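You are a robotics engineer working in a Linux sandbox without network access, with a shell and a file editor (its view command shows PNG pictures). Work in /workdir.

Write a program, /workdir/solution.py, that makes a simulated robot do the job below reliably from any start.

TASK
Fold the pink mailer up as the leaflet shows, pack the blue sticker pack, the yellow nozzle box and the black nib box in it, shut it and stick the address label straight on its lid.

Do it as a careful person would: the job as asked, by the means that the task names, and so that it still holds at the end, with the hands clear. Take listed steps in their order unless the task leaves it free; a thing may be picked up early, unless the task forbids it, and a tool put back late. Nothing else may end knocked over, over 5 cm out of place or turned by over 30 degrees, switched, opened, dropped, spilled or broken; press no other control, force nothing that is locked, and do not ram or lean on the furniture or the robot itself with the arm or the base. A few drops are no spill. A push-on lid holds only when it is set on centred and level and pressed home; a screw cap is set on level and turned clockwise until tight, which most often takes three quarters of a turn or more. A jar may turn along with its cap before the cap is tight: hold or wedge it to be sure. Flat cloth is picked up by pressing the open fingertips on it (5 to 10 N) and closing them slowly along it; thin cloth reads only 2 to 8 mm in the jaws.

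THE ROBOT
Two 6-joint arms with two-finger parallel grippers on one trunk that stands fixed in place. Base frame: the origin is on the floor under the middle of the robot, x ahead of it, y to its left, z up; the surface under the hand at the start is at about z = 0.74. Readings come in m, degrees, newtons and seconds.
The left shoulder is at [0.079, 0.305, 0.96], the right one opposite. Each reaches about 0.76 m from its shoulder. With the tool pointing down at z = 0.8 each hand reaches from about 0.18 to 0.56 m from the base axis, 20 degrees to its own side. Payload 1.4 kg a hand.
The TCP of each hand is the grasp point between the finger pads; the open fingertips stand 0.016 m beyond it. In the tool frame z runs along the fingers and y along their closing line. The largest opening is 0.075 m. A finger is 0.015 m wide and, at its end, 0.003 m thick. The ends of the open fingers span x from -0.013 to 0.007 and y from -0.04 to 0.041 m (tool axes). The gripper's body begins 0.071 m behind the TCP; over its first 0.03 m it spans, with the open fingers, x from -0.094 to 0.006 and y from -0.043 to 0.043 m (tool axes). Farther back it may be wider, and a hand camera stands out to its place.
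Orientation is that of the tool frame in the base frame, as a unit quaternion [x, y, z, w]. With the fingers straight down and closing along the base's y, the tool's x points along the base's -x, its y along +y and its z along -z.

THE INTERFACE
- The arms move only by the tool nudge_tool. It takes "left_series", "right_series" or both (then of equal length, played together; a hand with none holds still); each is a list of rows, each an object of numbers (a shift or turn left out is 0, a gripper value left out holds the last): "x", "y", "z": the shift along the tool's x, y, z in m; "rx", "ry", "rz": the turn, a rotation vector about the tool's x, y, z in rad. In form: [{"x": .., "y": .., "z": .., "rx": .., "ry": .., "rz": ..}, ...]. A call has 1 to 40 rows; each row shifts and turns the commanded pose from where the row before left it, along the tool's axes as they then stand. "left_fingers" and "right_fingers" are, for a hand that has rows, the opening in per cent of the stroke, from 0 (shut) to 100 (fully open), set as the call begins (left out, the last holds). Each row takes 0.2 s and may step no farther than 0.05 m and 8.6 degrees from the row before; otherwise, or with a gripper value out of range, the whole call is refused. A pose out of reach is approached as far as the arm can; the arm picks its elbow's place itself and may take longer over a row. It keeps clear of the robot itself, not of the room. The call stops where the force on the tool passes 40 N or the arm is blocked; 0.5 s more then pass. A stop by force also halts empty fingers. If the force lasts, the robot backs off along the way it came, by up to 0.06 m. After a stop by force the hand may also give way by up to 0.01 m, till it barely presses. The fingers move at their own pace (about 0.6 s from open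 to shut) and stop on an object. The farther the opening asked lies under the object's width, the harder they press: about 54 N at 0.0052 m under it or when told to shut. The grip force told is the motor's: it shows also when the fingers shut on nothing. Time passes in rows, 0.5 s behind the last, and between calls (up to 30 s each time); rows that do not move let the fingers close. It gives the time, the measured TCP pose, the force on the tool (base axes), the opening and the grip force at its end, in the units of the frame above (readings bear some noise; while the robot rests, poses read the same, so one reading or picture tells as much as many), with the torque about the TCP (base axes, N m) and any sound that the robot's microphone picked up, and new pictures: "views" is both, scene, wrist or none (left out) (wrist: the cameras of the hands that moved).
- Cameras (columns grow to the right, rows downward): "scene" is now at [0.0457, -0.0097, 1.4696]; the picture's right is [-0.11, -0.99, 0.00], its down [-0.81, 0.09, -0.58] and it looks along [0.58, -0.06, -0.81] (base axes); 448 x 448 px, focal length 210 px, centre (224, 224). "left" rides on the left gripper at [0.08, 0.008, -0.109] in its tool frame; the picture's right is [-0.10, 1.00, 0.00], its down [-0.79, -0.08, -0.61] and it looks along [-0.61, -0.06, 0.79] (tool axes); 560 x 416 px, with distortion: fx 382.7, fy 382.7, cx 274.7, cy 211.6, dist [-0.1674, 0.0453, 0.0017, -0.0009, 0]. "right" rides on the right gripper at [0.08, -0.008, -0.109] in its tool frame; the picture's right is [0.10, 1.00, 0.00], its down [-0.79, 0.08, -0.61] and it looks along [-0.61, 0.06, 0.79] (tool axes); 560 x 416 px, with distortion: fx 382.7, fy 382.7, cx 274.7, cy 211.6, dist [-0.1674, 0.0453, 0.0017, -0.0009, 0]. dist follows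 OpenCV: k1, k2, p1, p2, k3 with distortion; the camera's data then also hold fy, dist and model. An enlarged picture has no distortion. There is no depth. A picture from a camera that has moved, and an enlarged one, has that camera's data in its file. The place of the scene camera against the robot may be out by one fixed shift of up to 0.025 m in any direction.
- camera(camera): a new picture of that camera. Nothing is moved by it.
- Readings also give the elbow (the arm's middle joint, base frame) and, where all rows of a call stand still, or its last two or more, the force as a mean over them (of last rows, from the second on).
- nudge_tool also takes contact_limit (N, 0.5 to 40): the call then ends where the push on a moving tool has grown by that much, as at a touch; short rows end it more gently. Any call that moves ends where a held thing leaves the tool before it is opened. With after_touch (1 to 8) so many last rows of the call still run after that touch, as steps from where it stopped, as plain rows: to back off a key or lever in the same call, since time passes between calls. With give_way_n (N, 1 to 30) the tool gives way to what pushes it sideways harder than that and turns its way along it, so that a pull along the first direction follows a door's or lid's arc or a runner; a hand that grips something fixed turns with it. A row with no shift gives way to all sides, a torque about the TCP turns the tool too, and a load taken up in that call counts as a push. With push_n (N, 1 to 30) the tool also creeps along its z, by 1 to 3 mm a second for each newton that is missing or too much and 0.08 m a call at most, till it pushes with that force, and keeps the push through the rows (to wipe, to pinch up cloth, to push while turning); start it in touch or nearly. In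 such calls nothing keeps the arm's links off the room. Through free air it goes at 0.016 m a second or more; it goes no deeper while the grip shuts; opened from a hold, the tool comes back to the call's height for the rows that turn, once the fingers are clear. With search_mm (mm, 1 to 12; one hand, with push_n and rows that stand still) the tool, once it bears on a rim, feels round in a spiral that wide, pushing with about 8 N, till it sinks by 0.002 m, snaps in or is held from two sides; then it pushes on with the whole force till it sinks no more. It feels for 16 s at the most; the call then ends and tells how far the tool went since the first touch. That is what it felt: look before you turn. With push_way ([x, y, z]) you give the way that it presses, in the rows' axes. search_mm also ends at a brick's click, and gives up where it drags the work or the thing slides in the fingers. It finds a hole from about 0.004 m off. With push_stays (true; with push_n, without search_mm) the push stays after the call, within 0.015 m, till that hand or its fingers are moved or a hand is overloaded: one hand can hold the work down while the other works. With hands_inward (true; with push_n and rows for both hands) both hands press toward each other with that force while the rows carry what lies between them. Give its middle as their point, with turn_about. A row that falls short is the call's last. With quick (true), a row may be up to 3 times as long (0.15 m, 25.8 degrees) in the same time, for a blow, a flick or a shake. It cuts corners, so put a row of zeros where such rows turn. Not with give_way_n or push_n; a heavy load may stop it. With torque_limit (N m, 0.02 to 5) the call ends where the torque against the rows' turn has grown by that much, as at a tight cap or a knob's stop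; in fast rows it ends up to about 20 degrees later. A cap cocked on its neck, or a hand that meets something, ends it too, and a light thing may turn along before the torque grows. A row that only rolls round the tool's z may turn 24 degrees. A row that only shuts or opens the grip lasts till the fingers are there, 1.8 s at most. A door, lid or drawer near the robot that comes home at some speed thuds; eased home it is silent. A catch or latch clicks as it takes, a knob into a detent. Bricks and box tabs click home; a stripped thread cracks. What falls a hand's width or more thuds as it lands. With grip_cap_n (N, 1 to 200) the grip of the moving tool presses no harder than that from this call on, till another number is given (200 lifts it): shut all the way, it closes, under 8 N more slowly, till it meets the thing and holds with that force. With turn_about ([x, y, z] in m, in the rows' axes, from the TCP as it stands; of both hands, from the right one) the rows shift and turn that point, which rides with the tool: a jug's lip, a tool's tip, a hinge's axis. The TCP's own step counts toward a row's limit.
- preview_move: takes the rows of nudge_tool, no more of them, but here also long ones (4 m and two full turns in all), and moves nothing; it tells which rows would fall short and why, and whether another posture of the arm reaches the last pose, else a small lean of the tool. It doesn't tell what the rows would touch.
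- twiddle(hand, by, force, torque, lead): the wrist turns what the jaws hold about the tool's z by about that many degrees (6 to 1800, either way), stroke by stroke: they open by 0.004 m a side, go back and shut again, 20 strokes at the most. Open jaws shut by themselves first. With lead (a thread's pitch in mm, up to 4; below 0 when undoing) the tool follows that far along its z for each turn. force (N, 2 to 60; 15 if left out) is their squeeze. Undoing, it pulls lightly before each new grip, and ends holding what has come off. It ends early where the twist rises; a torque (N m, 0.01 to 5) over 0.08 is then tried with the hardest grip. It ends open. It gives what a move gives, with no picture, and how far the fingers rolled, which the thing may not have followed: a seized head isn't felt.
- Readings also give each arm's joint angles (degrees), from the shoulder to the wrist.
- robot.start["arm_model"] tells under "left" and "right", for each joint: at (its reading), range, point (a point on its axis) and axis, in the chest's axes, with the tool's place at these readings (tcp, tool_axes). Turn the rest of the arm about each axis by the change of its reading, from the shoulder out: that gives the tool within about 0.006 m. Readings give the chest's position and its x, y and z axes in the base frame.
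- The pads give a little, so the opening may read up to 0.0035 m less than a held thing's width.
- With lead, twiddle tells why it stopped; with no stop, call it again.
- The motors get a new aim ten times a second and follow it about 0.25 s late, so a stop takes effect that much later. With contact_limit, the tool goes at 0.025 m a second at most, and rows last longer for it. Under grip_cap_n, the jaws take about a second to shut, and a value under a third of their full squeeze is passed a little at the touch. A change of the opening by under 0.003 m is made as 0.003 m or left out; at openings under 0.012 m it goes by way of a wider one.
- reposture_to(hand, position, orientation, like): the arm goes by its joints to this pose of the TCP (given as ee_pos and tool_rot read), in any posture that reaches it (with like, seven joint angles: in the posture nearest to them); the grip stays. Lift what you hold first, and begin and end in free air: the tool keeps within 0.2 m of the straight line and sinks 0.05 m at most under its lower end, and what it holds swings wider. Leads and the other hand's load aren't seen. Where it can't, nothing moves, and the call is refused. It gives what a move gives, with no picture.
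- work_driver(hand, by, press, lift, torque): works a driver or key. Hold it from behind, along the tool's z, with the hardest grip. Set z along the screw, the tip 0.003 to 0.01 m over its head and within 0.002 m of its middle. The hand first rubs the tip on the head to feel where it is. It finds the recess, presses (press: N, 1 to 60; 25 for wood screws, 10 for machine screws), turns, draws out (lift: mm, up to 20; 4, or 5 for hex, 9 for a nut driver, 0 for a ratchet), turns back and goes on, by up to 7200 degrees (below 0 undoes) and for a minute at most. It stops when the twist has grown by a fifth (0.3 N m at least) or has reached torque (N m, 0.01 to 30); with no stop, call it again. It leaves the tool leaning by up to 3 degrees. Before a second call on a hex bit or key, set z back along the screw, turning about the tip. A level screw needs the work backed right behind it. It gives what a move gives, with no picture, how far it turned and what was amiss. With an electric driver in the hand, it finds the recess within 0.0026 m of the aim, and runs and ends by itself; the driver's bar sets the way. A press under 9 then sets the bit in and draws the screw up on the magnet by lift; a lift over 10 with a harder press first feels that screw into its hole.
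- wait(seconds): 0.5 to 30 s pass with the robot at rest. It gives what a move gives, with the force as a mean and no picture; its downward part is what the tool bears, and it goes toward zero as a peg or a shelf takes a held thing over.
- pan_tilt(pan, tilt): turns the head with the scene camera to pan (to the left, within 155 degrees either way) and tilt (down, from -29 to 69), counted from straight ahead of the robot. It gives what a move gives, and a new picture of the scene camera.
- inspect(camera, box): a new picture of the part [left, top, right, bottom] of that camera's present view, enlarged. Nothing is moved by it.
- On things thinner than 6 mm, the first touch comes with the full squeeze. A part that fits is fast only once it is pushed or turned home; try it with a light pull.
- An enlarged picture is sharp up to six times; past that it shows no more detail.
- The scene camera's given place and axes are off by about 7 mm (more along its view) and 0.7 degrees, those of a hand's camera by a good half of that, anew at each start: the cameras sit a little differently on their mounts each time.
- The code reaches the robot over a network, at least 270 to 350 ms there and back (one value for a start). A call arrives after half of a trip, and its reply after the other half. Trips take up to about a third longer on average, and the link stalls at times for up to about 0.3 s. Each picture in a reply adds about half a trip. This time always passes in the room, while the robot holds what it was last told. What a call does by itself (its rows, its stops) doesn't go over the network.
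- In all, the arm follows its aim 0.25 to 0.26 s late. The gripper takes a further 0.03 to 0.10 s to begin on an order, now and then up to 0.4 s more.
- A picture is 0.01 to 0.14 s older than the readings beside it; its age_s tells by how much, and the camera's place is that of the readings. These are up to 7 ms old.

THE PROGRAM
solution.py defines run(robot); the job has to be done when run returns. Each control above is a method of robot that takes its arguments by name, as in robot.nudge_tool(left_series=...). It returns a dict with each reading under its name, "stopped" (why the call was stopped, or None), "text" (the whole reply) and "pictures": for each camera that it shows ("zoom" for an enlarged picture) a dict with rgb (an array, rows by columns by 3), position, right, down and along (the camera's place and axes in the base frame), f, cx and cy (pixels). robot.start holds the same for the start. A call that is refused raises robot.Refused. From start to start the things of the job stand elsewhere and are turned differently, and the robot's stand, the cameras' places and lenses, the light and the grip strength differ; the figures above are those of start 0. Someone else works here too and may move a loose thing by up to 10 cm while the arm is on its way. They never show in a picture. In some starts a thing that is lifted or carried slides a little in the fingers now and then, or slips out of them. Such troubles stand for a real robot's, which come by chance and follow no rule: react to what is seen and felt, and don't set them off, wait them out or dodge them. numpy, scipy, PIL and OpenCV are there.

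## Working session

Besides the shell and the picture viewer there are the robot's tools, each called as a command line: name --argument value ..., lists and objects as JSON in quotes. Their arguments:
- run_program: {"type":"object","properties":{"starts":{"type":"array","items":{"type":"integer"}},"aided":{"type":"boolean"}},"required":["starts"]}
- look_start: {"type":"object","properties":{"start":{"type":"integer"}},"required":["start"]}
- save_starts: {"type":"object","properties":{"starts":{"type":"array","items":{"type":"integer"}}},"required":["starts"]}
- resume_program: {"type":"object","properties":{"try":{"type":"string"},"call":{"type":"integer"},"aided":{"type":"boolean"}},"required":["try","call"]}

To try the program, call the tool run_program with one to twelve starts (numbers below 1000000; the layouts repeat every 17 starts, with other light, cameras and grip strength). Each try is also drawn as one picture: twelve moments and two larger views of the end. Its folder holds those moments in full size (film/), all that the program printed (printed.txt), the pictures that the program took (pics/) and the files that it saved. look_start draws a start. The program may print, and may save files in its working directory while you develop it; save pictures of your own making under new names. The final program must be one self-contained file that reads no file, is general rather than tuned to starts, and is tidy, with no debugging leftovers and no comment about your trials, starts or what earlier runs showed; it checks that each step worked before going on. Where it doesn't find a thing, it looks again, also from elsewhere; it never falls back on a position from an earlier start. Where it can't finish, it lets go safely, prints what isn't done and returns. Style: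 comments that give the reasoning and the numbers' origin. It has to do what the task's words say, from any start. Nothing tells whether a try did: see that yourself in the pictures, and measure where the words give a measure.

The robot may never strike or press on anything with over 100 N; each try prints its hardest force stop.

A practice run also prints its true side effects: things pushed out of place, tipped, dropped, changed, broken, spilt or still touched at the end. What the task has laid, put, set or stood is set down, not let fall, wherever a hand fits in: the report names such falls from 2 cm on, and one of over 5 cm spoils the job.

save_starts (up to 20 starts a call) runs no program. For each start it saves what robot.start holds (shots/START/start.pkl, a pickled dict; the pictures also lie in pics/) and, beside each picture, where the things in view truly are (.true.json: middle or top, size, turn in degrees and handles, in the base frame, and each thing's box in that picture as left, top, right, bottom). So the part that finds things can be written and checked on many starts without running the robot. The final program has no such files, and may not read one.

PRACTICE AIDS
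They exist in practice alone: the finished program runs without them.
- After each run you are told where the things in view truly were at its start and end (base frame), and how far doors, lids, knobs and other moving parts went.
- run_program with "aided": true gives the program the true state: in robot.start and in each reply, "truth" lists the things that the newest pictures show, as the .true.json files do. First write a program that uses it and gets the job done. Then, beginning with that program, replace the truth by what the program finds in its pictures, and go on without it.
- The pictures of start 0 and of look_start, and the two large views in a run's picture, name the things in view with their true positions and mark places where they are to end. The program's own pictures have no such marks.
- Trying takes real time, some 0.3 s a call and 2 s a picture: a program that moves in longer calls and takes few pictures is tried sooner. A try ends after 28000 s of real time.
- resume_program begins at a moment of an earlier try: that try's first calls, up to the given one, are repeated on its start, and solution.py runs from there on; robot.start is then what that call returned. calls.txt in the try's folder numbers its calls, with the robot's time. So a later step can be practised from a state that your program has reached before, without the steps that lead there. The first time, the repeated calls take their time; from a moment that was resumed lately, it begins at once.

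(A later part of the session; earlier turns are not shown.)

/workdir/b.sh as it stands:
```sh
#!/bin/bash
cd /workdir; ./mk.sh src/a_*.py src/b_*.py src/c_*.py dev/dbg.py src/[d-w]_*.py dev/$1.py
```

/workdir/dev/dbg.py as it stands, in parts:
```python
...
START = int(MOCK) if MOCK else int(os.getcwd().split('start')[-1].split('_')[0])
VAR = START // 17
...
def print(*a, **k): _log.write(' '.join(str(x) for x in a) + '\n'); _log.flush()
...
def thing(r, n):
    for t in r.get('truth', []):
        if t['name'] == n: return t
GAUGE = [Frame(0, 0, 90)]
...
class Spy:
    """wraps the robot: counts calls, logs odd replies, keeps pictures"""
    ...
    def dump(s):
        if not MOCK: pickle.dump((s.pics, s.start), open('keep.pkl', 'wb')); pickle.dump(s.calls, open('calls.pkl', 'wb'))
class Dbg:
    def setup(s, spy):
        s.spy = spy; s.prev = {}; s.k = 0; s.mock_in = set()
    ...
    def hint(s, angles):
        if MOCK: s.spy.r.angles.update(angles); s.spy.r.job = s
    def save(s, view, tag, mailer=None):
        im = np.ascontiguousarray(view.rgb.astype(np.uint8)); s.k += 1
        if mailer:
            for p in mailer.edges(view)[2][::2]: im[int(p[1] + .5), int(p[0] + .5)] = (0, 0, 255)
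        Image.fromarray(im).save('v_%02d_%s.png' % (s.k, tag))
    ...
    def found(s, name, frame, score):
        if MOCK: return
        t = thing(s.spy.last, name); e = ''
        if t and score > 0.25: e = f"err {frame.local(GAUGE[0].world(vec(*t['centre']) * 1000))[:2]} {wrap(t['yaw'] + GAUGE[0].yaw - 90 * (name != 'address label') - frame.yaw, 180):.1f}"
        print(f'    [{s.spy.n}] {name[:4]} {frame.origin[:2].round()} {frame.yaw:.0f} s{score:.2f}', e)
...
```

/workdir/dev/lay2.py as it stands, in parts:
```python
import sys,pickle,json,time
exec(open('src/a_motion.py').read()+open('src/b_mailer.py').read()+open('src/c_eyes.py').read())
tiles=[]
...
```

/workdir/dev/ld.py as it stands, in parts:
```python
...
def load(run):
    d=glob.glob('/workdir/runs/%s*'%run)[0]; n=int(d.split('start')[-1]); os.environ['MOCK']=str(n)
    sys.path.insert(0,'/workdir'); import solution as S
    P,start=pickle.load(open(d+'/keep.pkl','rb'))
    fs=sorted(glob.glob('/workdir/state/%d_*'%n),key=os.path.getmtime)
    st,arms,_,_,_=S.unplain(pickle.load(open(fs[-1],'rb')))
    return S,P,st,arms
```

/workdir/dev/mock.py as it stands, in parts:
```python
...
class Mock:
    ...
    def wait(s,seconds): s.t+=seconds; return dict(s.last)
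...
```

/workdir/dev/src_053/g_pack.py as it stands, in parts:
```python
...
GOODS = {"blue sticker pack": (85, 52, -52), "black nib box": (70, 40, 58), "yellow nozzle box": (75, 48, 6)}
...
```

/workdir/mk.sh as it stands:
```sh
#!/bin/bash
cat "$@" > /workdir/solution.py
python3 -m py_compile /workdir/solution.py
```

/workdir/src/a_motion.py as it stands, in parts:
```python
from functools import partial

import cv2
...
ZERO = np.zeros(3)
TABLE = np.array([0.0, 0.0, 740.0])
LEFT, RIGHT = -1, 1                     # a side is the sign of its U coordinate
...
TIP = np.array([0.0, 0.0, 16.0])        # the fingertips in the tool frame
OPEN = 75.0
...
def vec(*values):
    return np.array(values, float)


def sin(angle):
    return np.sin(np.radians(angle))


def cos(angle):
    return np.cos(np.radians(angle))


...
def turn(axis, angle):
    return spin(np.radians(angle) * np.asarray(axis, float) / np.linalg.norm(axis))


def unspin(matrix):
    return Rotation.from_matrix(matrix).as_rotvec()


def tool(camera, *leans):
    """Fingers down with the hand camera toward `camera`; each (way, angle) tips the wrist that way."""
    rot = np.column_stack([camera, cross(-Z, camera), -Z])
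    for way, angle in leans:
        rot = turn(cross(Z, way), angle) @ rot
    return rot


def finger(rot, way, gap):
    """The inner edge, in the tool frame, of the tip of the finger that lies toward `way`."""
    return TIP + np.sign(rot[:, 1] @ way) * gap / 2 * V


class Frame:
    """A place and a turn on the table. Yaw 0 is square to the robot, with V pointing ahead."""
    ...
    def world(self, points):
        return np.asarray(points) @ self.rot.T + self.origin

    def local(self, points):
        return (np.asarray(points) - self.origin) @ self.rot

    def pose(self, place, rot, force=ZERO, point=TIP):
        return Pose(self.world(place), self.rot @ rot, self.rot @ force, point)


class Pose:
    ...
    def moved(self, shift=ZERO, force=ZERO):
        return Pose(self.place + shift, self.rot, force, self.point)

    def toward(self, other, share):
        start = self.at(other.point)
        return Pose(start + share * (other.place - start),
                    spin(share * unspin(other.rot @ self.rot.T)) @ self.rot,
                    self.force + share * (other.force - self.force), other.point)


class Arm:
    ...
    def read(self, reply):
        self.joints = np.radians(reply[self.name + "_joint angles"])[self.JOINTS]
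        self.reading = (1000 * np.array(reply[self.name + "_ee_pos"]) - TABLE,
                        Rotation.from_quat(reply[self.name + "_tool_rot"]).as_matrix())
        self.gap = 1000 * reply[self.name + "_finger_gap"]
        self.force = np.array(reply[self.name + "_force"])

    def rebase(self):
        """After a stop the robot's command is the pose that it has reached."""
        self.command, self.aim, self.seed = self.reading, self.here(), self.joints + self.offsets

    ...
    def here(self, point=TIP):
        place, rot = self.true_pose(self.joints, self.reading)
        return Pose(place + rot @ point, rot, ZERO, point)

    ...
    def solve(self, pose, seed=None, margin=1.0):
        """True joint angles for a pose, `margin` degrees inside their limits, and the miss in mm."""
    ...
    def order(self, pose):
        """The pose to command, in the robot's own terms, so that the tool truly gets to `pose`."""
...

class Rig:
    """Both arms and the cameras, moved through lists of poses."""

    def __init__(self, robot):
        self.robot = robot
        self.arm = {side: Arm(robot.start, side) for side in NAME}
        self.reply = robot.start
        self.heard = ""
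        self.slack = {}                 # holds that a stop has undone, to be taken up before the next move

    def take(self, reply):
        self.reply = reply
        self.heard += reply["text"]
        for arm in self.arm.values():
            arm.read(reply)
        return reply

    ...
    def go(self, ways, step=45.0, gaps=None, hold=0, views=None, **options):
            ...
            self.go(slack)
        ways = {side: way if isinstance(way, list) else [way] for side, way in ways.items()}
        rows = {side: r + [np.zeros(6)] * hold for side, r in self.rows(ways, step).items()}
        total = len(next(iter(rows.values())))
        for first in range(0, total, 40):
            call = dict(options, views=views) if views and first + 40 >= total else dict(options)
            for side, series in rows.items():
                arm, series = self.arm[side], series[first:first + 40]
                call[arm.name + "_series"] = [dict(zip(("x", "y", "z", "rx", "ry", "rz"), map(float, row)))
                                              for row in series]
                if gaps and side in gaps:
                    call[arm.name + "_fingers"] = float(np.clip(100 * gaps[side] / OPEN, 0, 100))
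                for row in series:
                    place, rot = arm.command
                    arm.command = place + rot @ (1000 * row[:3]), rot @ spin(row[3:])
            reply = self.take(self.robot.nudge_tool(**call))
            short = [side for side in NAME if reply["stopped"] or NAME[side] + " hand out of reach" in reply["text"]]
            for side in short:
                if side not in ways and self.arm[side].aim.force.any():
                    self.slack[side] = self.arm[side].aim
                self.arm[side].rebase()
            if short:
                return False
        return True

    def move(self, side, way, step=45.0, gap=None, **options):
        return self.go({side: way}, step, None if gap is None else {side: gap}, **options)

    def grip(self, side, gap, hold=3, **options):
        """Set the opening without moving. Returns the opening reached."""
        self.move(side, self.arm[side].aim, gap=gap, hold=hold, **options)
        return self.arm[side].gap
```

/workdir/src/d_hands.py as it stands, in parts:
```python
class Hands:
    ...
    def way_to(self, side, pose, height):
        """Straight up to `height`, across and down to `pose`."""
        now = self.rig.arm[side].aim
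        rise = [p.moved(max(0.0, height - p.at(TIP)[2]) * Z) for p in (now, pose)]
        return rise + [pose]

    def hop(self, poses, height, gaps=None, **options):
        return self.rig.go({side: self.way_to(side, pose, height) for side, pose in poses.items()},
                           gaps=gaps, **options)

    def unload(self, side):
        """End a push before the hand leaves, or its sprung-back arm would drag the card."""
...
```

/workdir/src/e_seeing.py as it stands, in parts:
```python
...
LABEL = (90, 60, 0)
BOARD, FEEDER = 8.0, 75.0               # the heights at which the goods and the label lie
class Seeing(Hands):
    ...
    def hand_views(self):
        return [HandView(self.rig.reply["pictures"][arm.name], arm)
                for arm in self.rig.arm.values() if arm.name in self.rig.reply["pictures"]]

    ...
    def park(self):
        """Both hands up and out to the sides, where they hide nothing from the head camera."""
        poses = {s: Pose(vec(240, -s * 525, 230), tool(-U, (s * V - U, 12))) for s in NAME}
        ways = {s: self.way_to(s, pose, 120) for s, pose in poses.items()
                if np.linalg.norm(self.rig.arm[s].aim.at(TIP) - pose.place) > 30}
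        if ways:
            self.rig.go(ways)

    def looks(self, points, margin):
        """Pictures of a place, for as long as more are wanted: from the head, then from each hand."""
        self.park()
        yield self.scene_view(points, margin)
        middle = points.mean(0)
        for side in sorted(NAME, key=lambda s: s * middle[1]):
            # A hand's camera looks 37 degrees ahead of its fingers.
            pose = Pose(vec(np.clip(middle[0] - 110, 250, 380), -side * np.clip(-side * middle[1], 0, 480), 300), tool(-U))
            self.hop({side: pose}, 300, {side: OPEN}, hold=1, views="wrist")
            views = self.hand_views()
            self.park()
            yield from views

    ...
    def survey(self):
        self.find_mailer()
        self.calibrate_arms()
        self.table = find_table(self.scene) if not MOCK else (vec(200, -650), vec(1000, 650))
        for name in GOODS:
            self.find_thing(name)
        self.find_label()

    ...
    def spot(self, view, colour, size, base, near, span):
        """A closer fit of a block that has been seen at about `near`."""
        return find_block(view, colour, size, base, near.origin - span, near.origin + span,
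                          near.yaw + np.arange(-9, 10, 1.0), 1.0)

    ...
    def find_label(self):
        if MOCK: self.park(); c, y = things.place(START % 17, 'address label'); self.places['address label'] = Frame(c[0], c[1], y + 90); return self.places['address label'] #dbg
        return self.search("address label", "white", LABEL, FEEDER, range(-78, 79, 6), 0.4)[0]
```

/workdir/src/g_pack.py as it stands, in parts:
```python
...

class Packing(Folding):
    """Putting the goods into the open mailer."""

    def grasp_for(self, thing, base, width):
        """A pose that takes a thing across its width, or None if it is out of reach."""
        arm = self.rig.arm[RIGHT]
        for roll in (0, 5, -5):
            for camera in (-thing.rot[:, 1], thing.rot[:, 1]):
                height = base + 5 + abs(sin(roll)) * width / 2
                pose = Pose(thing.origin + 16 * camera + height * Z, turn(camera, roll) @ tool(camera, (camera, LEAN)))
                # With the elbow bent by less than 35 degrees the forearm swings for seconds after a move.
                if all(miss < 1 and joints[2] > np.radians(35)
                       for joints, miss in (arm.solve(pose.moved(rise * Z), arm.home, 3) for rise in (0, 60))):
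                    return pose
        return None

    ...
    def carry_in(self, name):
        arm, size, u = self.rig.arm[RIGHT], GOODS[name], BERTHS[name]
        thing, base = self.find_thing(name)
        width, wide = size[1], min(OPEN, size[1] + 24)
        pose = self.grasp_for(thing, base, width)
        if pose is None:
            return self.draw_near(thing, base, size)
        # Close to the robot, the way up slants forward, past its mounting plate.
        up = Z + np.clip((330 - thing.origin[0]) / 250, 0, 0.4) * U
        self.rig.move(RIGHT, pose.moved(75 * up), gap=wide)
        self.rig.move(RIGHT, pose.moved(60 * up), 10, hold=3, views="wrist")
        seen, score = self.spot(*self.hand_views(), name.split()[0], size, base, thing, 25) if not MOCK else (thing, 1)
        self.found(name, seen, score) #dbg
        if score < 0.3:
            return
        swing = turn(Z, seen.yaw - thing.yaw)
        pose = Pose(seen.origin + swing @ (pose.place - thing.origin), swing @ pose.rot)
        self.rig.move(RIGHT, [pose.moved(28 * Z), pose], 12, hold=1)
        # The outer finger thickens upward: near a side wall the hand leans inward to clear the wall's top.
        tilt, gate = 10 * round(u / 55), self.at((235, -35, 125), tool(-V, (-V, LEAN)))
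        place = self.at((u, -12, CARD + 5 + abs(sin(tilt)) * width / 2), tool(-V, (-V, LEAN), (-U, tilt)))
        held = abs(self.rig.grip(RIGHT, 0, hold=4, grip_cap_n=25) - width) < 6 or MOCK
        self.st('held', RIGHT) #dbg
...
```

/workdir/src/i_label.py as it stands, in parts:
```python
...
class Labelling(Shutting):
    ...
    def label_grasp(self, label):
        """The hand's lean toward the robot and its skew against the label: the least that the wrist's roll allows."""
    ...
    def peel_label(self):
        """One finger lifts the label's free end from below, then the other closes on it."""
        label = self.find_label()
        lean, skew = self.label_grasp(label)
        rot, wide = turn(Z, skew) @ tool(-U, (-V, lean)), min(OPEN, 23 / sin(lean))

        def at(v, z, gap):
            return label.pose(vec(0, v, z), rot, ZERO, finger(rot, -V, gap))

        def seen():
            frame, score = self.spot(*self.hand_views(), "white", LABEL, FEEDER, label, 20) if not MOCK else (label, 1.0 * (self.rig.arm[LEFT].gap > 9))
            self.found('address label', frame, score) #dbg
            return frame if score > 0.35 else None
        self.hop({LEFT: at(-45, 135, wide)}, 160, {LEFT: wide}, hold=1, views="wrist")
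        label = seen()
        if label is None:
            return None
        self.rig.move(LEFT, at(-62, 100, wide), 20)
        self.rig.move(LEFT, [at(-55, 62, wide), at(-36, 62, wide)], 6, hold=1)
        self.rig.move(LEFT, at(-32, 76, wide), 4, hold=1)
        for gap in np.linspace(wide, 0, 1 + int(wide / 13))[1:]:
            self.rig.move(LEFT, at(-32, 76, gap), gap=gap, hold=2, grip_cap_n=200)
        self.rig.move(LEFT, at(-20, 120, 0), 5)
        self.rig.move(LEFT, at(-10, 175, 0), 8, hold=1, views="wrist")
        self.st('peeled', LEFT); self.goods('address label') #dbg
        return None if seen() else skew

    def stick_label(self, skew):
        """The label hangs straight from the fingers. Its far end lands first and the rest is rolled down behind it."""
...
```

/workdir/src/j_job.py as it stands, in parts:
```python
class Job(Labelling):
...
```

```bash
cd /workdir && python3 - <<'E'
import pickle,numpy as np
from PIL import Image
P,start=pickle.load(open('runs/063_start35/keep.pkl','rb'))
ims=[p['pic']['rgb'] for p in P if p['key']=='right' and p['n'] in (194,206,218)]
print([(p['n'],p['key']) for p in P if p['n']>188 and p['n']<225])
P,start=pickle.load(open('runs/063_start60/keep.pkl','rb'))
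ims+=[p['pic']['rgb'] for p in P if p['key']=='left' and p['n'] in (289,297)]
ims+=[np.array(Image.fromarray(p['pic']['rgb']).resize((560,416))) for p in P if p['n']==314]
ims=[np.array(i) for i in ims]
while len(ims)%3: ims.append(ims[0]*0)
Image.fromarray(np.vstack([np.hstack(ims[i:i+3]) for i in range(0,len(ims),3)]).astype(np.uint8)).resize((1260,312*len(ims)//3)).save('/tmp/a.png')
E
grep -n "def find_block" -A48 src/c_eyes.py; grep -n "def likeness" -A22 src/c_eyes.py; grep -rn "preview_move\|reposture_to" --include=*.py dev | head -5 | cut -c1-200
```

```text
[(190, 'zoom'), (191, 'zoom'), (192, 'zoom'), (194, 'right'), (202, 'zoom'), (203, 'zoom'), (204, 'zoom'), (206, 'right'), (214, 'zoom'), (215, 'zoom'), (216, 'zoom'), (218, 'right'), (224, 'zoom')]
366:def find_block(view, colour, size, base, low, high, yaws, scale):
367-    """A block of a colour and size (length, width, height) that stands at height `base` between `low` and `high`.
368-
369-    Returns its frame, with V along its length, and by how much it stands out: 1 at best.
370-    """
371-    length, width, height = size
372-    reach, image = int((np.hypot(length, width) / 2 + 8) / scale), likeness(view, colour)
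373-    corner, extent = low[:2] - reach * scale, (high - low)[:2].clip(0) + (2 * reach + 0.5) * scale
374-    # Closing wipes out the print. Its side faces show in one plan or the other, but not in both.
375-    top, foot = (cv2.morphologyEx(view.plan(image, z, corner, extent, scale),
376-                                  cv2.MORPH_CLOSE, np.ones((int(13 / scale) | 1,) * 2)) for z in (base + height, base))
377-    x, y = scale * np.mgrid[-reach:reach + 1, -reach:reach + 1].astype(np.float32)
378-    best = (None, -np.inf)
379-    for yaw in yaws:
380-        beyond = np.maximum(abs(x * cos(yaw) + y * sin(yaw)) - length / 2, abs(y * cos(yaw) - x * sin(yaw)) - width / 2)
381-        inside, outline = ((0.5 + (margin - beyond) / scale).clip(0, 1).astype(np.float32) for margin in (0, 8))
382-        score = (cv2.matchTemplate(top, inside / inside.sum(), cv2.TM_CCORR)
383-                 - cv2.matchTemplate(np.minimum(top, foot), (outline - inside) / (outline - inside).sum(), cv2.TM_CCORR))
384-        peak, (column, row) = cv2.minMaxLoc(score)[1::2]
385-        if peak > best[1]:
386-            best = Frame(*(corner + scale * vec(row + reach, column + reach)), yaw), peak
387-    return best
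388-
389-
390-def find_table(view):
391-    """The near right and the far left corner of the table top."""
392-    scale, corner, size = 4, vec(140, -900), vec(1000, 1800)
393-    pink = cv2.blur(view.plan(view.pink, 0, corner, size, scale), (3, 3))
394-    bare = cv2.morphologyEx((pink < 0.8 * GREEN).astype(np.uint8), cv2.MORPH_OPEN, np.ones((7, 7)))
395-    low, high = (scale * vec(*(np.median(mask.argmax(axis)[mask.sum(axis) > 60]) for axis in (0, 1)))
396-                 for mask in (bare, bare[::-1, ::-1]))
397-    return corner + low, corner + size - high
398-
399-
400-def choose_place(view, box, edge, label, goods):
401-    """The frame in which the blank and the hands have most room to work."""
402-    def gaps(points, frame, middle, half):
403-        beyond = abs(frame.local(points) - middle)[:, :2] - half
404-        return np.linalg.norm(beyond.clip(0), axis=1) + beyond.max(1).clip(max=0)
405-    # The leaflet's stand is whatever lies behind the blank and is not table.
406-    scale, corner = 4, vec(560, -500)
407-    stand = (cv2.blur(view.plan(view.pink, 0, corner, (320, 1000), scale), (3, 3)) > GREEN).astype(np.uint8)
408-    for _, _, _, outline in PANELS.values():
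409-        cv2.fillConvexPoly(stand, np.rint((box.world(outline)[:, 1::-1] - corner[::-1]) / scale).astype(int), 0)
410-    room = scale * cv2.distanceTransform(1 - cv2.morphologyEx(stand, cv2.MORPH_OPEN, np.ones((9, 25))), cv2.DIST_L2, 3)
411-    outline = np.array([point for _, point, _, _ in EDGES][::4])
412-    tips = vec([-268, 0, 0], [268, 0, 0])
413-    hands = np.array([(s * u, v, 0) for s in NAME for u, v in ((290, -10), (295, 40), (295, 90), (215, 130), (215, 180))])
414-    # The hand that lifts the front wall has to stay 212 mm out, clear of the robot's mounting plate.
347:def likeness(view, colour):
348-    """How well each pixel fits a colour, from 0 to 1. The ramps begin where board and table end."""
349-    def ramp(values, none, full):
350-        return ((values - none) / (full - none)).clip(0, 1)
351-    red, green, blue = view.hue
352-    if colour == "blue":
353-        return ramp(blue - np.maximum(red, green), 0.02, 0.12)
354-    if colour == "yellow":              # the board is orange: much like yellow, but redder
355-        return ramp(green - blue - 0.5 * (red - green - 0.1).clip(0), 0.11, 0.21)
356-    bright = np.log(view.light / np.median(view.light))
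357-    # Gloss can make black as bright as the table, but never as green.
358-    grey = ramp(red - blue, 0.2, 0.1) * ramp(blue - red, 0.16, 0.08) * ramp(view.pink, 0.14, 0.07)
359-    black = grey * (ramp(view.pink, -0.06, -0.02) * ramp(bright, 0.5, 0.1) + ramp(bright, -0.1, -0.7)) / 2
360-    if colour == "black":
361-        return black
362-    # White counts most against the black of the feeder and the pink of the lid.
363-    return (ramp(bright, -0.3, 0.5) + 1 - black - ramp(view.pink, 0.05, 0.15)).clip(0) / 2
364-
365-
366-def find_block(view, colour, size, base, low, high, yaws, scale):
367-    """A block of a colour and size (length, width, height) that stands at height `base` between `low` and `high`.
368-
369-    Returns its frame, with V along its length, and by how much it stands out: 1 at best.
dev/dbg.py:46:                if l.strip() and not l.startswith(('left_', 'right_', 'chest', 'head', 't:', 'left joints', 'right joints')) and 'stops so far' not in l and name not in ('inspect', 'came
```

View /tmp/a.png

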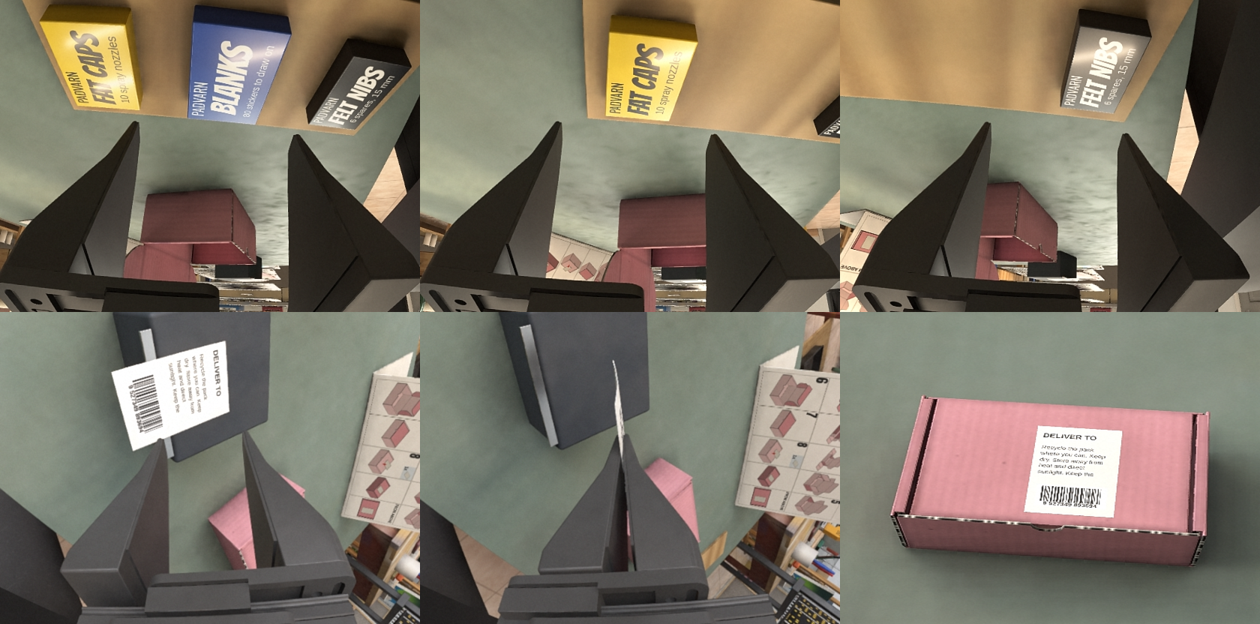

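```bash
cd /workdir && cat > dev/x6.py <<'E'
class DJob(Job,Dbg):
    def __init__(s,robot):
        spy=Spy(robot); s.setup(spy); Job.__init__(s,spy); s.hint({})
def run(robot):
    j=s=DJob(robot)
    try:
        j.survey(); arm=s.rig.arm[LEFT]
        label=s.find_label(); lean,skew=s.label_grasp(label); print('lean',lean,skew)
        rot, wide = turn(Z, skew) @ tool(-U, (-V, lean)), min(OPEN, 23 / sin(lean))
        def at(v,z,gap): return label.pose(vec(0, v, z), rot, ZERO, finger(rot, -V, gap))
        s.hop({LEFT: at(-45, 135, wide)}, 160, {LEFT: wide}, hold=1, views="wrist")
        label,score=s.spot(*s.hand_views(), "white", LABEL, FEEDER, label, 20); s.found('address label',label,score)
        trials=[('A',-32,76,200,0),('B',-32,81,200,0),('C',-28,80,200,0),('D',-32,76,200,1),('E',-32,76,6,1),('F',-32,76,200,2),('G',-35,73,200,0),('H',-30,84,200,1)]
        k=VAR%4*2; trials=trials[k:]+trials[:k]
        for name,v,z,cap,mode in trials:
            s.rig.move(LEFT, at(-62, 100, wide), 20, gap=wide)
            s.rig.move(LEFT, [at(-55, 62, wide), at(-36, 62, wide)], 6, hold=1)
            s.rig.move(LEFT, at(v, z, wide), 4, hold=1)
            for gap in np.linspace(wide, 0, 1 + int(wide / 13))[1:-1]: s.rig.move(LEFT, at(v,z,gap), gap=gap, hold=2, grip_cap_n=cap)
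            if mode==2: s.rig.move(LEFT, at(v,z,5), gap=5, hold=2); 
            if mode==1: s.rig.move(LEFT, at(v,z,0), hold=1)
            ok=s.rig.move(LEFT, at(v,z,0), gap=0, hold=6, views='wrist')
            t=thing(s.spy.last,'address label')
            print(name,ok,label.local(arm.here().place),arm.force,'gap',arm.gap,s.spy.last['left_gripper_force'],t and (label.local(GAUGE[0].world(vec(*t['centre'])*1000-TABLE)),t['tilt']))
            for gap in np.linspace(0, wide, 1 + int(wide / 13))[1:]: s.rig.move(LEFT, at(v,z,gap), gap=gap, hold=1)
            s.rig.move(LEFT, [at(-36, 66, wide), at(-58, 62, wide)], 6)
        s.rig.move(LEFT, at(-62, 140, wide), 20)
        print(s.spy.preview_move(left_series=[dict(z=-0.03),dict(x=0.15),dict(x=0.3)])['text'])
        r=s.spy.preview_move(left_series=[dict(z=-0.03)]); print({k:v for k,v in r.items() if k!='pictures'})
        p,R=arm.command; print('cmd',p,'read',arm.reading[0],np.degrees(unspin(arm.reading[1]@R.T)))
        t0=s.spy.last['t']
        r=s.rig.take(s.spy.reposture_to(hand='left',position=((p+TABLE)/1000).tolist(),orientation=Rotation.from_matrix(R).as_quat().tolist(),like=s.spy.last['left_joint angles']))
        print('after',r['t']-t0,arm.reading[0],np.degrees(unspin(arm.reading[1]@R.T)),r['text'][-300:])
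        s.park(); p,R=arm.command; print('cmd',p,'read',arm.reading[0],np.degrees(unspin(arm.reading[1]@R.T)))
    except Failed as e: print('FAILED',e)
    except Exception:
        import traceback; print(traceback.format_exc())
    j.spy.dump()
E
./b.sh x6
```

```text
(no output)
```

run_program --starts '[60,7]' --aided true

```text
start 60: the program ran to its end; ended at 193 s after 112 calls; force stops 1, the hardest at 149 N; side effects: none; picture: runs/064_start60/film.png
truly, at the start (base frame, m): pink mailer middle [0.432, -0.023, 0.741], turned -64.0 degrees; blue sticker pack middle [0.521, -0.464, 0.756], turned -101.0 degrees; pink mailer inside top [0.435, -0.022, 0.743], turned -64.0 degrees; yellow nozzle box middle [0.605, -0.48, 0.756], turned -101.0 degrees; black nib box middle [0.438, -0.447, 0.756], turned -101.0 degrees; address label middle [0.372, 0.33, 0.815], turned -106.0 degrees; label feeder middle [0.409, 0.319, 0.777], turned -106.0 degrees; pink mailer left inner wall middle [0.339, 0.172, 0.741], turned to 0.0 degrees (shut 90.0, open 0.0); pink mailer left wall top middle [0.355, 0.137, 0.741], turned to 0.0 degrees (shut 90.0, open 0.0); pink mailer left outer wall middle [0.372, 0.102, 0.741], turned to 0.0 degrees (shut 90.0, open 0.0); pink mailer left back ear middle [0.465, 0.135, 0.741], turned to 0.0 degrees (shut 90.0, open 0.0); order goods board middle [0.521, -0.464, 0.744], turned -101.0 degrees; pink mailer left front ear middle [0.288, 0.05, 0.741], turned to -0.0 degrees (shut 90.0, open 0.0); pink mailer left lid wing middle [0.559, 0.169, 0.741], turned to 0.0 degrees (shut 90.0, open 0.0)
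truly, at the end (base frame, m): pink mailer middle [0.432, -0.023, 0.741], turned -64.0 degrees; blue sticker pack middle [0.521, -0.464, 0.756], turned -101.0 degrees; pink mailer inside top [0.435, -0.022, 0.743], turned -64.0 degrees; yellow nozzle box middle [0.605, -0.48, 0.756], turned -101.0 degrees; black nib box middle [0.438, -0.447, 0.756], turned -101.0 degrees; address label middle [0.387, 0.327, 0.815], turned -107.0 degrees; label feeder middle [0.409, 0.319, 0.777], turned -106.0 degrees; order goods board middle [0.521, -0.464, 0.744], turned -101.0 degrees; pink mailer left inner wall middle [0.339, 0.172, 0.741], turned to 0.0 degrees (shut 90.0, open 0.0); pink mailer right front ear middle [0.399, -0.182, 0.741], turned to -0.0 degrees (shut 90.0, open 0.0)
truly, parts that move: pink mailer left inner wall turns from 90 (shut) to 0 (open) degrees: 0 at the start, 0 to 0 on the way, 0 at the end; pink mailer left wall top turns from 90 (shut) to 0 (open) degrees: 0 at the start, 0 to 0 on the way, 0 at the end; pink mailer left outer wall turns from 90 (shut) to 0 (open) degrees: 0 at the start, 0 to 0 on the way, 0 at the end; pink mailer left back ear turns from 90 (shut) to 0 (open) degrees: 0 at the start, 0 to 0 on the way, 0 at the end; pink mailer left front ear turns from 90 (shut) to 0 (open) degrees: -0 at the start, -0 to -0 on the way, -0 at the end; pink mailer left lid wing turns from 90 (shut) to 0 (open) degrees: 0 at the start, 0 to 0 on the way, 0 at the end; pink mailer right front ear turns from 90 (shut) to 0 (open) degrees: -0 at the start, -0 to -0 on the way, -0 at the end; pink mailer right outer wall turns from 90 (shut) to 0 (open) degrees: 0 at the start, 0 to 0 on the way, 0 at the end

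start 7: the program ran to its end; ended at 195 s after 112 calls; force stops 1, the hardest at 47 N; side effects: none; picture: runs/064_start7/film.png
truly, at the start (base frame, m): pink mailer middle [0.413, -0.044, 0.741], turned -105.0 degrees; blue sticker pack middle [0.563, -0.487, 0.756], turned 86.0 degrees; pink mailer inside top [0.417, -0.046, 0.743], turned -105.0 degrees; yellow nozzle box middle [0.478, -0.48, 0.756], turned 86.0 degrees; black nib box middle [0.648, -0.494, 0.756], turned 86.0 degrees; address label middle [0.404, 0.274, 0.815], turned -82.0 degrees; pink mailer right inner wall middle [0.356, -0.253, 0.741], turned to 0.0 degrees (shut 90.0, open 0.0); label feeder middle [0.442, 0.279, 0.777], turned -82.0 degrees; pink mailer right wall top middle [0.366, -0.216, 0.741], turned to 0.0 degrees (shut 90.0, open 0.0); pink mailer right front ear middle [0.284, -0.143, 0.741], turned to -0.0 degrees (shut 90.0, open 0.0); pink mailer right outer wall middle [0.377, -0.179, 0.741], turned to 0.0 degrees (shut 90.0, open 0.0); pink mailer right back ear middle [0.474, -0.194, 0.741], turned to 0.0 degrees (shut 90.0, open 0.0); pink mailer left inner wall middle [0.469, 0.164, 0.741], turned to 0.0 degrees (shut 90.0, open 0.0); pink mailer left front ear middle [0.352, 0.105, 0.741], turned to -0.0 degrees (shut 90.0, open 0.0); pink mailer front wall middle [0.317, -0.019, 0.741], turned to 0.0 degrees (shut 90.0, open 0.0); pink mailer left wall top middle [0.459, 0.127, 0.741], turned to 0.0 degrees (shut 90.0, open 0.0)
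truly, at the end (base frame, m): pink mailer middle [0.413, -0.044, 0.741], turned -105.0 degrees; blue sticker pack middle [0.563, -0.487, 0.756], turned 86.0 degrees; pink mailer inside top [0.417, -0.046, 0.743], turned -105.0 degrees; yellow nozzle box middle [0.478, -0.48, 0.756], turned 86.0 degrees; black nib box middle [0.648, -0.494, 0.756], turned 86.0 degrees; address label middle [0.409, 0.27, 0.816], turned -83.0 degrees; label feeder middle [0.442, 0.279, 0.777], turned -82.0 degrees; pink mailer right inner wall middle [0.356, -0.253, 0.741], turned to 0.0 degrees (shut 90.0, open 0.0); order goods board middle [0.563, -0.487, 0.744], turned 86.0 degrees; pink mailer right wall top middle [0.366, -0.216, 0.741], turned to 0.0 degrees (shut 90.0, open 0.0)
truly, parts that move: pink mailer right inner wall turns from 90 (shut) to 0 (open) degrees: 0 at the start, 0 to 0 on the way, 0 at the end; pink mailer right wall top turns from 90 (shut) to 0 (open) degrees: 0 at the start, 0 to 0 on the way, 0 at the end; pink mailer right front ear turns from 90 (shut) to 0 (open) degrees: -0 at the start, -0 to -0 on the way, -0 at the end; pink mailer right outer wall turns from 90 (shut) to 0 (open) degrees: 0 at the start, 0 to 0 on the way, 0 at the end; pink mailer right back ear turns from 90 (shut) to 0 (open) degrees: 0 at the start, 0 to 0 on the way, 0 at the end; pink mailer left inner wall turns from 90 (shut) to 0 (open) degrees: 0 at the start, 0 to 0 on the way, 0 at the end; pink mailer left front ear turns from 90 (shut) to 0 (open) degrees: -0 at the start, -0 to -0 on the way, -0 at the end; pink mailer front wall turns from 90 (shut) to 0 (open) degrees: 0 at the start, 0 to 0 on the way, 0 at the end
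```

```bash
cd /workdir; tail -n +9 runs/064_start60/log.txt | cut -c1-420; tail -n +9 runs/064_start7/log.txt | grep -E '^[A-H] |!!|addr|lean|cmd|after' | cut -c1-200
```

```text
    [22] addr [355. 336.] -15 s0.51 err [-1.9  1.5] -0.9
lean 35 0
    [23] addr [352. 336.] -15 s0.55 err [-2.6  4.4] -0.9
  !! 29 stopped in row 2 (left hand): the force on the tool passed its limit at 149 N 
G False [ -2.7 -20.   85.6] [3.9 0.  0. ] gap 0.3 53.4 (array([-2.6, 15.8, 88. ]), 1)
H True [  2.4 -40.3  78.4] [ 1.3  0.1 -0.2] gap 0.0 38.0 (array([-2.5,  7.5, 75. ]), 0)
A True [  2.1 -42.4  69.9] [ 1.3 -0.6 -0.4] gap 0.0 41.1 (array([-2.1, 13.9, 75. ]), 0)
B True [  1.4 -42.3  74.9] [ 1.8  0.1 -0.1] gap 0.0 40.5 (array([-3.7, 19.6, 75. ]), 0)
C True [  1.1 -38.1  73.9] [ 0.1 -0.3  1.2] gap 0.0 40.9 (array([-3.7, 19.6, 75. ]), 0)
D True [  1.2 -41.2  70.8] [ 0.9  0.  -2.6] gap 0.0 40.9 (array([-3.7, 19.6, 75. ]), 0)
E True [  0.6 -41.7  70.1] [ 1.  -0.4 -1.4] gap 0.0 0.1 (array([-3.7, 19.6, 75. ]), 0)
F True [  0.1 -42.5  70.7] [ 1.6 -0.6  0.1] gap 0.0 40.8 (array([-3.7, 19.6, 75. ]), 0)
left hand would fall short: row 2, 3 (row 2: joint 6 at its end (1 is at the shoulder); short by 0.145 m and 0.0 degrees; no clear posture reaches the last pose from here)
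{'stopped': None, 'text': 'every row is in reach', 'every row is in reach': '', 'truth': [{'name': 'pink mailer', 'centre': [0.432, -0.023, 0.741], 'size': [0.206, 0.128, 0.003], 'yaw': -64.0, 'tilt': 0, 'foot_top_z': [0.74, 0.743]}, {'name': 'blue sticker pack', 'centre': [0.521, -0.464, 0.756], 'size': [0.085, 0.052, 0.016], 'yaw': -101.0, 'tilt': 0, 'foot_top_z': [0.748, 0.764]}, {'name': 'pink mailer inside', 'to
cmd [315.  350.2 179. ] read [306.8 354.6 173.6] [-1.   0.7  1.1]
after 1.6999999999999886 [314.9 350.2 178.7] [-0.2  0.2  0.1] .075
right_gripper_force: 0.1
right_joint angles: [-45.5, -1.9, 0.0, 105.2, 64.7, 89.7, -45.5]
right_elbow: [0.0681, -0.3079, 1.224]
chest position: [-0.0, -0.0001, 0.96]
chest axes: [[1.0, 0.0, 0.0], [0.0, 1.0, 0.0], [0.0, 0.0, 1.0]]
head pan, tilt: [0.0, 57.1]
stops so far: 1, the hardest at 149 N
cmd [258.7 532.7 248.9] read [259.2 532.4 248.6] [ 0.2 -0.3 -0.1]
    [22] addr [414. 274.] 8 s0.58 err [-0.4  1.2] -0.1
lean 35 0
    [23] addr [414. 279.] 8 s0.51 err [4.5 0.5] -0.1
A True [  0.5 -23.2  82.8] [ 1.8 -0.9  3.7] gap 0.3 58.1 (array([ 4.4,  6.5, 87. ]), 0)
B True [ -3.5 -24.7  91.3] [-12.9  -3.9  20.4] gap 0.3 56.3 (array([ 4.4, 13.6, 87. ]), 0)
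C True [ -0.4 -18.9  87.2] [3.4 0.8 1.2] gap 0.3 56.3 (array([ 4.4, 13.6, 87. ]), 0)
  !! 60 stopped in row 2 (left hand): the force on the tool passed its limit at 47 N 
D False [ -3.2 -23.   89.6] [-1.6 -1.5  4.2] gap 0.3 56.3 (array([ 6.2, 12.3, 87. ]), 0)
E True [ -1.  -39.   70.4] [-1.8 -0.9  1.5] gap 0.0 6.0 (array([ 9.2,  4.8, 74. ]), 5)
F True [ -2.2 -34.1  75.9] [-6.5 -1.8 12.6] gap 6.7 29.2 (array([ 9.2,  4.8, 79. ]), 0)
G True [ -2.4 -34.4  76.1] [-14.8  -5.9  22.2] gap 5.5 57.8 (array([ 9.2,  4.8, 79. ]), 0)
H True [ -3.2 -36.   80.9] [-10.2  -4.6  12. ] gap 3.0 58.2 (array([ 9.3,  5.8, 80. ]), 0)
{'stopped': None, 'text': 'every row is in reach', 'every row is in reach': '', 'truth': [{'name': 'pink mailer', 'centre': [0.413, -0.044, 0.741], 'size': [0.206, 0.128, 0.003], 'yaw': -105.0, 'tilt'
cmd [350.4 273.8 156.6] read [347.7 274.1 149.9] [-0.6  1.9 -0.3]
after 1.8000000000000114 [350.2 273.6 155.7] [-0.1  0.5 -0.1] 0.075
cmd [236.  515.6 243.2] read [235.3 515.5 242.8] [ 0.3 -0.  -0.2]
```

```bash
cd /workdir && python3 - <<'E'
p='src/a_motion.py'; s=open(p).read()
s=s.replace('''class Rig:
''','''def as_series(rows):
    return [dict(zip(("x", "y", "z", "rx", "ry", "rz"), map(float, row))) for row in rows]


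class Rig:
''')
s=s.replace('''                call[arm.name + "_series"] = [dict(zip(("x", "y", "z", "rx", "ry", "rz"), map(float, row)))
                                              for row in series]
''','''                call[arm.name + "_series"] = as_series(series)
''')
s=s.replace('''        self.slack = {}   ''','''        self.adrift = set()             # hands whose command is only roughly known since a stop
        self.slack = {}   ''')
s=s.replace('''                self.arm[side].rebase()
            if short:''','''                self.arm[side].rebase()
                self.adrift.add(side)
            if short:''')
s=s.replace('''    def move(self, side, way''','''    def anchor(self, side):
        """Tell a hand in free air its command outright. Rows are relative, so a command
        that a stop has turned by 3 degrees would be 20 mm out at the end of a long move."""
        arm = self.arm[side]
        place, rot = arm.command
        with suppress(self.robot.Refused):
            self.take(self.robot.reposture_to(hand=arm.name, position=((place + TABLE) / 1000).tolist(),
                                              orientation=Rotation.from_matrix(rot).as_quat().tolist(),
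                                              like=self.reply[arm.name + "_joint angles"]))
            self.adrift.discard(side)

    def reaches(self, side, way):
        """Whether the robot, which also minds its own body, could take a hand along a way."""
        arm = self.arm[side]
        seed, commands = arm.seed, [arm.command]
        for a, b in zip([arm.aim] + way, way):
            commands += [arm.order(a.toward(b, share)) for share in (0.25, 0.5, 0.75, 1)]
        arm.seed = seed
        rows = [np.r_[rot.T @ (next_place - place) / 1000, unspin(rot.T @ next_rot)]
                for (place, rot), (next_place, next_rot) in zip(commands, commands[1:])]
        return "short" not in self.robot.preview_move(**{arm.name + "_series": as_series(rows)})["text"]

    def move(self, side, way''')
s=s.replace("from functools import partial\n","from contextlib import suppress\nfrom functools import partial\n")
open(p,'w').write(s)

p='src/d_hands.py'; s=open(p).read()
s=s.replace('''    def hop(self, poses, height, gaps=None, **options):
''','''    def hop(self, poses, height, gaps=None, **options):
        for side in self.rig.adrift & set(poses):
            self.rig.move(side, self.way_to(side, poses[side], height)[0])
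            self.rig.anchor(side)
''')
open(p,'w').write(s)

p='src/e_seeing.py'; s=open(p).read()
a=s.index("        ways = {s: self.way_to(s, pose, 120)"); b=s.index("    def looks(")
s=s[:a]+'''        away = {s: pose for s, pose in poses.items()
                if np.linalg.norm(self.rig.arm[s].aim.at(TIP) - pose.place) > 30 or s in self.rig.adrift}
        if away:
            self.hop(away, 120)

'''+s[b:]
open(p,'w').write(s)

p='src/g_pack.py'; s=open(p).read()
s=s.replace('''                if all(miss < 1 and joints[2] > np.radians(35)
                       for joints, miss in (arm.solve(pose.moved(rise * Z), arm.home, 3) for rise in (0, 60))):
                    return pose''','''                way = [pose.moved(75 * way_up(thing)), pose.moved(28 * Z), pose.moved(-3 * Z)]
                solved = (arm.solve(p, arm.home, 3) for p in way)
                if all(miss < 1 and joints[2] > np.radians(35) for joints, miss in solved) and self.rig.reaches(RIGHT, way):
                    return pose''')
s=s.replace('''        for roll in (0, 5, -5):
            for camera in (-thing.rot[:, 1], thing.rot[:, 1]):''','''        along = thing.rot[:, 1] * (-1 if thing.rot[1, 1] > 0 else 1)
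        for roll in (0, 5, -5):
            # Close to the robot, the hand had better lean away from it.
            for camera in (along, -along) if thing.origin[0] > 280 or along[0] > 0 else (-along, along):''')
s=s.replace('''        # Close to the robot, the way up slants forward, past its mounting plate.
        up = Z + np.clip((330 - thing.origin[0]) / 250, 0, 0.4) * U
''','''        up = way_up(thing)
''')
s=s.replace('''class Packing(''','''def way_up(thing):
    """Close to the robot the way up from a thing slants forward, past the robot's mounting plate."""
    return Z + np.clip((330 - thing.origin[0]) / 250, 0, 0.4) * U


class Packing(''')
s=s.replace("        if score < 0.3:\n","        if score < 0.2:                 # with glare on it, the black box scores 0.3\n")
open(p,'w').write(s)

p='src/i_label.py'; s=open(p).read()
a=s.index("        self.rig.move(LEFT, at(-32, 76, wide), 4, hold=1)"); b=s.index("        self.rig.move(LEFT, at(-10, 175, 0)")
s=s[:a]+'''        # The free third of the label bends up at the feeder's edge, 15 mm short of its middle, and stays flat itself.
        # Jaws that shut beside that plane jerk the whole arm over to it; so they shut on it, and slowly.
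        v, z = -15 - 12 * sin(lean), FEEDER + 12 * cos(lean) + 2
        v, z = v + getattr(self, 'dn', 0) * cos(lean), z + getattr(self, 'dn', 0) * sin(lean) #dbg
        self.rig.move(LEFT, [at(-32, 77, wide), at(v, z, wide)], 4, hold=1)
        for gap in np.linspace(wide, 0, 1 + int(wide / 13))[1:]:
            self.rig.move(LEFT, at(v, z, gap), gap=gap, hold=3, grip_cap_n=6)
        print('   soft', label.local(self.rig.arm[LEFT].here().place), v, z, self.rig.arm[LEFT].gap, self.rig.arm[LEFT].force, self.rig.reply['left_gripper_force']) #dbg
        for cap in (15, 200):
            self.rig.grip(LEFT, 0, grip_cap_n=cap)
        print('   hard', label.local(self.rig.arm[LEFT].here().place), self.rig.arm[LEFT].gap, self.rig.arm[LEFT].force, self.rig.reply['left_gripper_force']) #dbg
        self.rig.move(LEFT, at(-15, 120, 0), 5)
'''+s[b:]
open(p,'w').write(s)
E
sed -n 1,200p dev/mock.py | grep -n "def \|class " ; python3 - <<'E'
import sys; sys.path.insert(0,'/workdir/dev'); import things,numpy as np
for n in range(17): print(n,*[(k[:4],np.round(things.place(n,k)[0][:2]).astype(int).tolist(),round(things.place(n,k)[1])) for k in ('yellow nozzle box','black nib box','address label')])
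E
```

```text
7:class FK:
8:    def __init__(s,a): s.a=a
9:    def fk(s,q,full): p,R,P,A=s.a.chain(q); return (p+s.a.shift)/1000,R,(P+s.a.shift)/1000,A
11:class Mock:
12:    class Refused(Exception): pass
13:    def __init__(s):
15:    def reset(s): s.m={}
16:    def note(s,k,v,w):
18:    def nudge_tool(s,**k):
29:            def near(k,A,B,lab):
45:    def wait(s,seconds): s.t+=seconds; return dict(s.last)
46:    def report(s,tag):
54:def spy(self,pose):
0 ('yell', [436, -529], 165) ('blac', [482, -366], 165) ('addr', [432, 340], -102)
1 ('yell', [380, -361], -112) ('blac', [222, -297], -112) ('addr', [408, 443], -78)
2 ('yell', [436, -388], 1) ('blac', [438, -558], 1) ('addr', [311, 296], -73)
3 ('yell', [533, -445], -102) ('blac', [366, -411], -102) ('addr', [389, 346], -85)
4 ('yell', [489, -305], 16) ('blac', [537, -468], 16) ('addr', [535, 368], -86)
5 ('yell', [635, -552], -114) ('blac', [479, -483], -114) ('addr', [353, 298], -78)
6 ('yell', [316, -528], 98) ('blac', [485, -503], 98) ('addr', [352, 213], -103)
7 ('yell', [478, -480], 86) ('blac', [648, -494], 86) ('addr', [404, 274], -82)
8 ('yell', [441, -528], 150) ('blac', [525, -380], 150) ('addr', [472, 309], -88)
9 ('yell', [605, -480], -101) ('blac', [438, -447], -101) ('addr', [372, 330], -106)
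10 ('yell', [336, -441], 125) ('blac', [474, -342], 125) ('addr', [456, 353], -124)
11 ('yell', [341, -282], 14) ('blac', [381, -447], 14) ('addr', [469, 410], -61)
12 ('yell', [423, -312], -5) ('blac', [408, -481], -5) ('addr', [473, 385], -118)
13 ('yell', [332, -403], 103) ('blac', [497, -364], 103) ('addr', [352, 356], -90)
14 ('yell', [473, -364], 63) ('blac', [624, -441], 63) ('addr', [474, 411], -117)
15 ('yell', [520, -449], -50) ('blac', [390, -559], -50) ('addr', [374, 286], -66)
16 ('yell', [572, -488], -37) ('blac', [470, -624], -37) ('addr', [437, 241], -81)
```

```bash
cd /workdir && python3 - <<'E'
p='src/g_pack.py'; s=open(p).read()
a=s.index("        along = thing.rot[:, 1] *"); b=s.index("                height = base + 5")
s=s[:a]+'''        # The hand leans along the thing: away from the mailer, or away from the robot where that is close.
        away = -V if thing.origin[0] > 280 else U
        for roll in (0, 5, -5):
            for camera in sorted((thing.rot[:, 1], -thing.rot[:, 1]), key=lambda way: -way @ away):
'''+s[b:]
open(p,'w').write(s)
p='dev/mock.py'; s=open(p).read()
s=s.replace("    def wait(s,seconds)","    def preview_move(s,**k): return {'text':'every row is in reach'}\n    def reposture_to(s,**k): return dict(s.last)\n    def wait(s,seconds)")
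open(p,'w').write(s)
E
cat > dev/x6.py <<'E'
class DJob(Job,Dbg):
    def __init__(s,robot):
        spy=Spy(robot); s.setup(spy); Job.__init__(s,spy); s.hint({})
LID_TOP=3.0
def run(robot):
    j=s=DJob(robot)
    try:
        j.survey()
        for n in GOODS:
            n0=s.spy.n; p=s.grasp_for(s.places[n],8,GOODS[n][1]); print('grasp',n,s.spy.n-n0,p and p.rot[:,0])
        s.dn={18:4,60:-4}.get(START,0); s.box=Frame(410,0,0)
        print('lean',s.label_grasp(s.find_label()))
        skew=s.peel_label(); print('skew',skew)
        if skew is not None: s.rig.adrift.add(LEFT); s.stick_label(skew)
    except Failed as e: print('FAILED',e)
    except Exception:
        import traceback; print(traceback.format_exc())
    j.spy.dump()
E
./b.sh x5 && Q=1 python3 dev/mock.py 1 366,2,0 2>&1 | grep -v '^[a-z]' | cut -c1-160;  ./b.sh x6
```

```text
  held trunk=8(r:cam/1)
   soft [  0.  -21.9  86.8] -21.882917236212553 86.8298245314679 2.5 [-1.5 -0.8 -0.3] 0.0
   hard [  0.  -21.9  86.8] 2.5 [-1.5 -0.8 -0.3] 0.0
```

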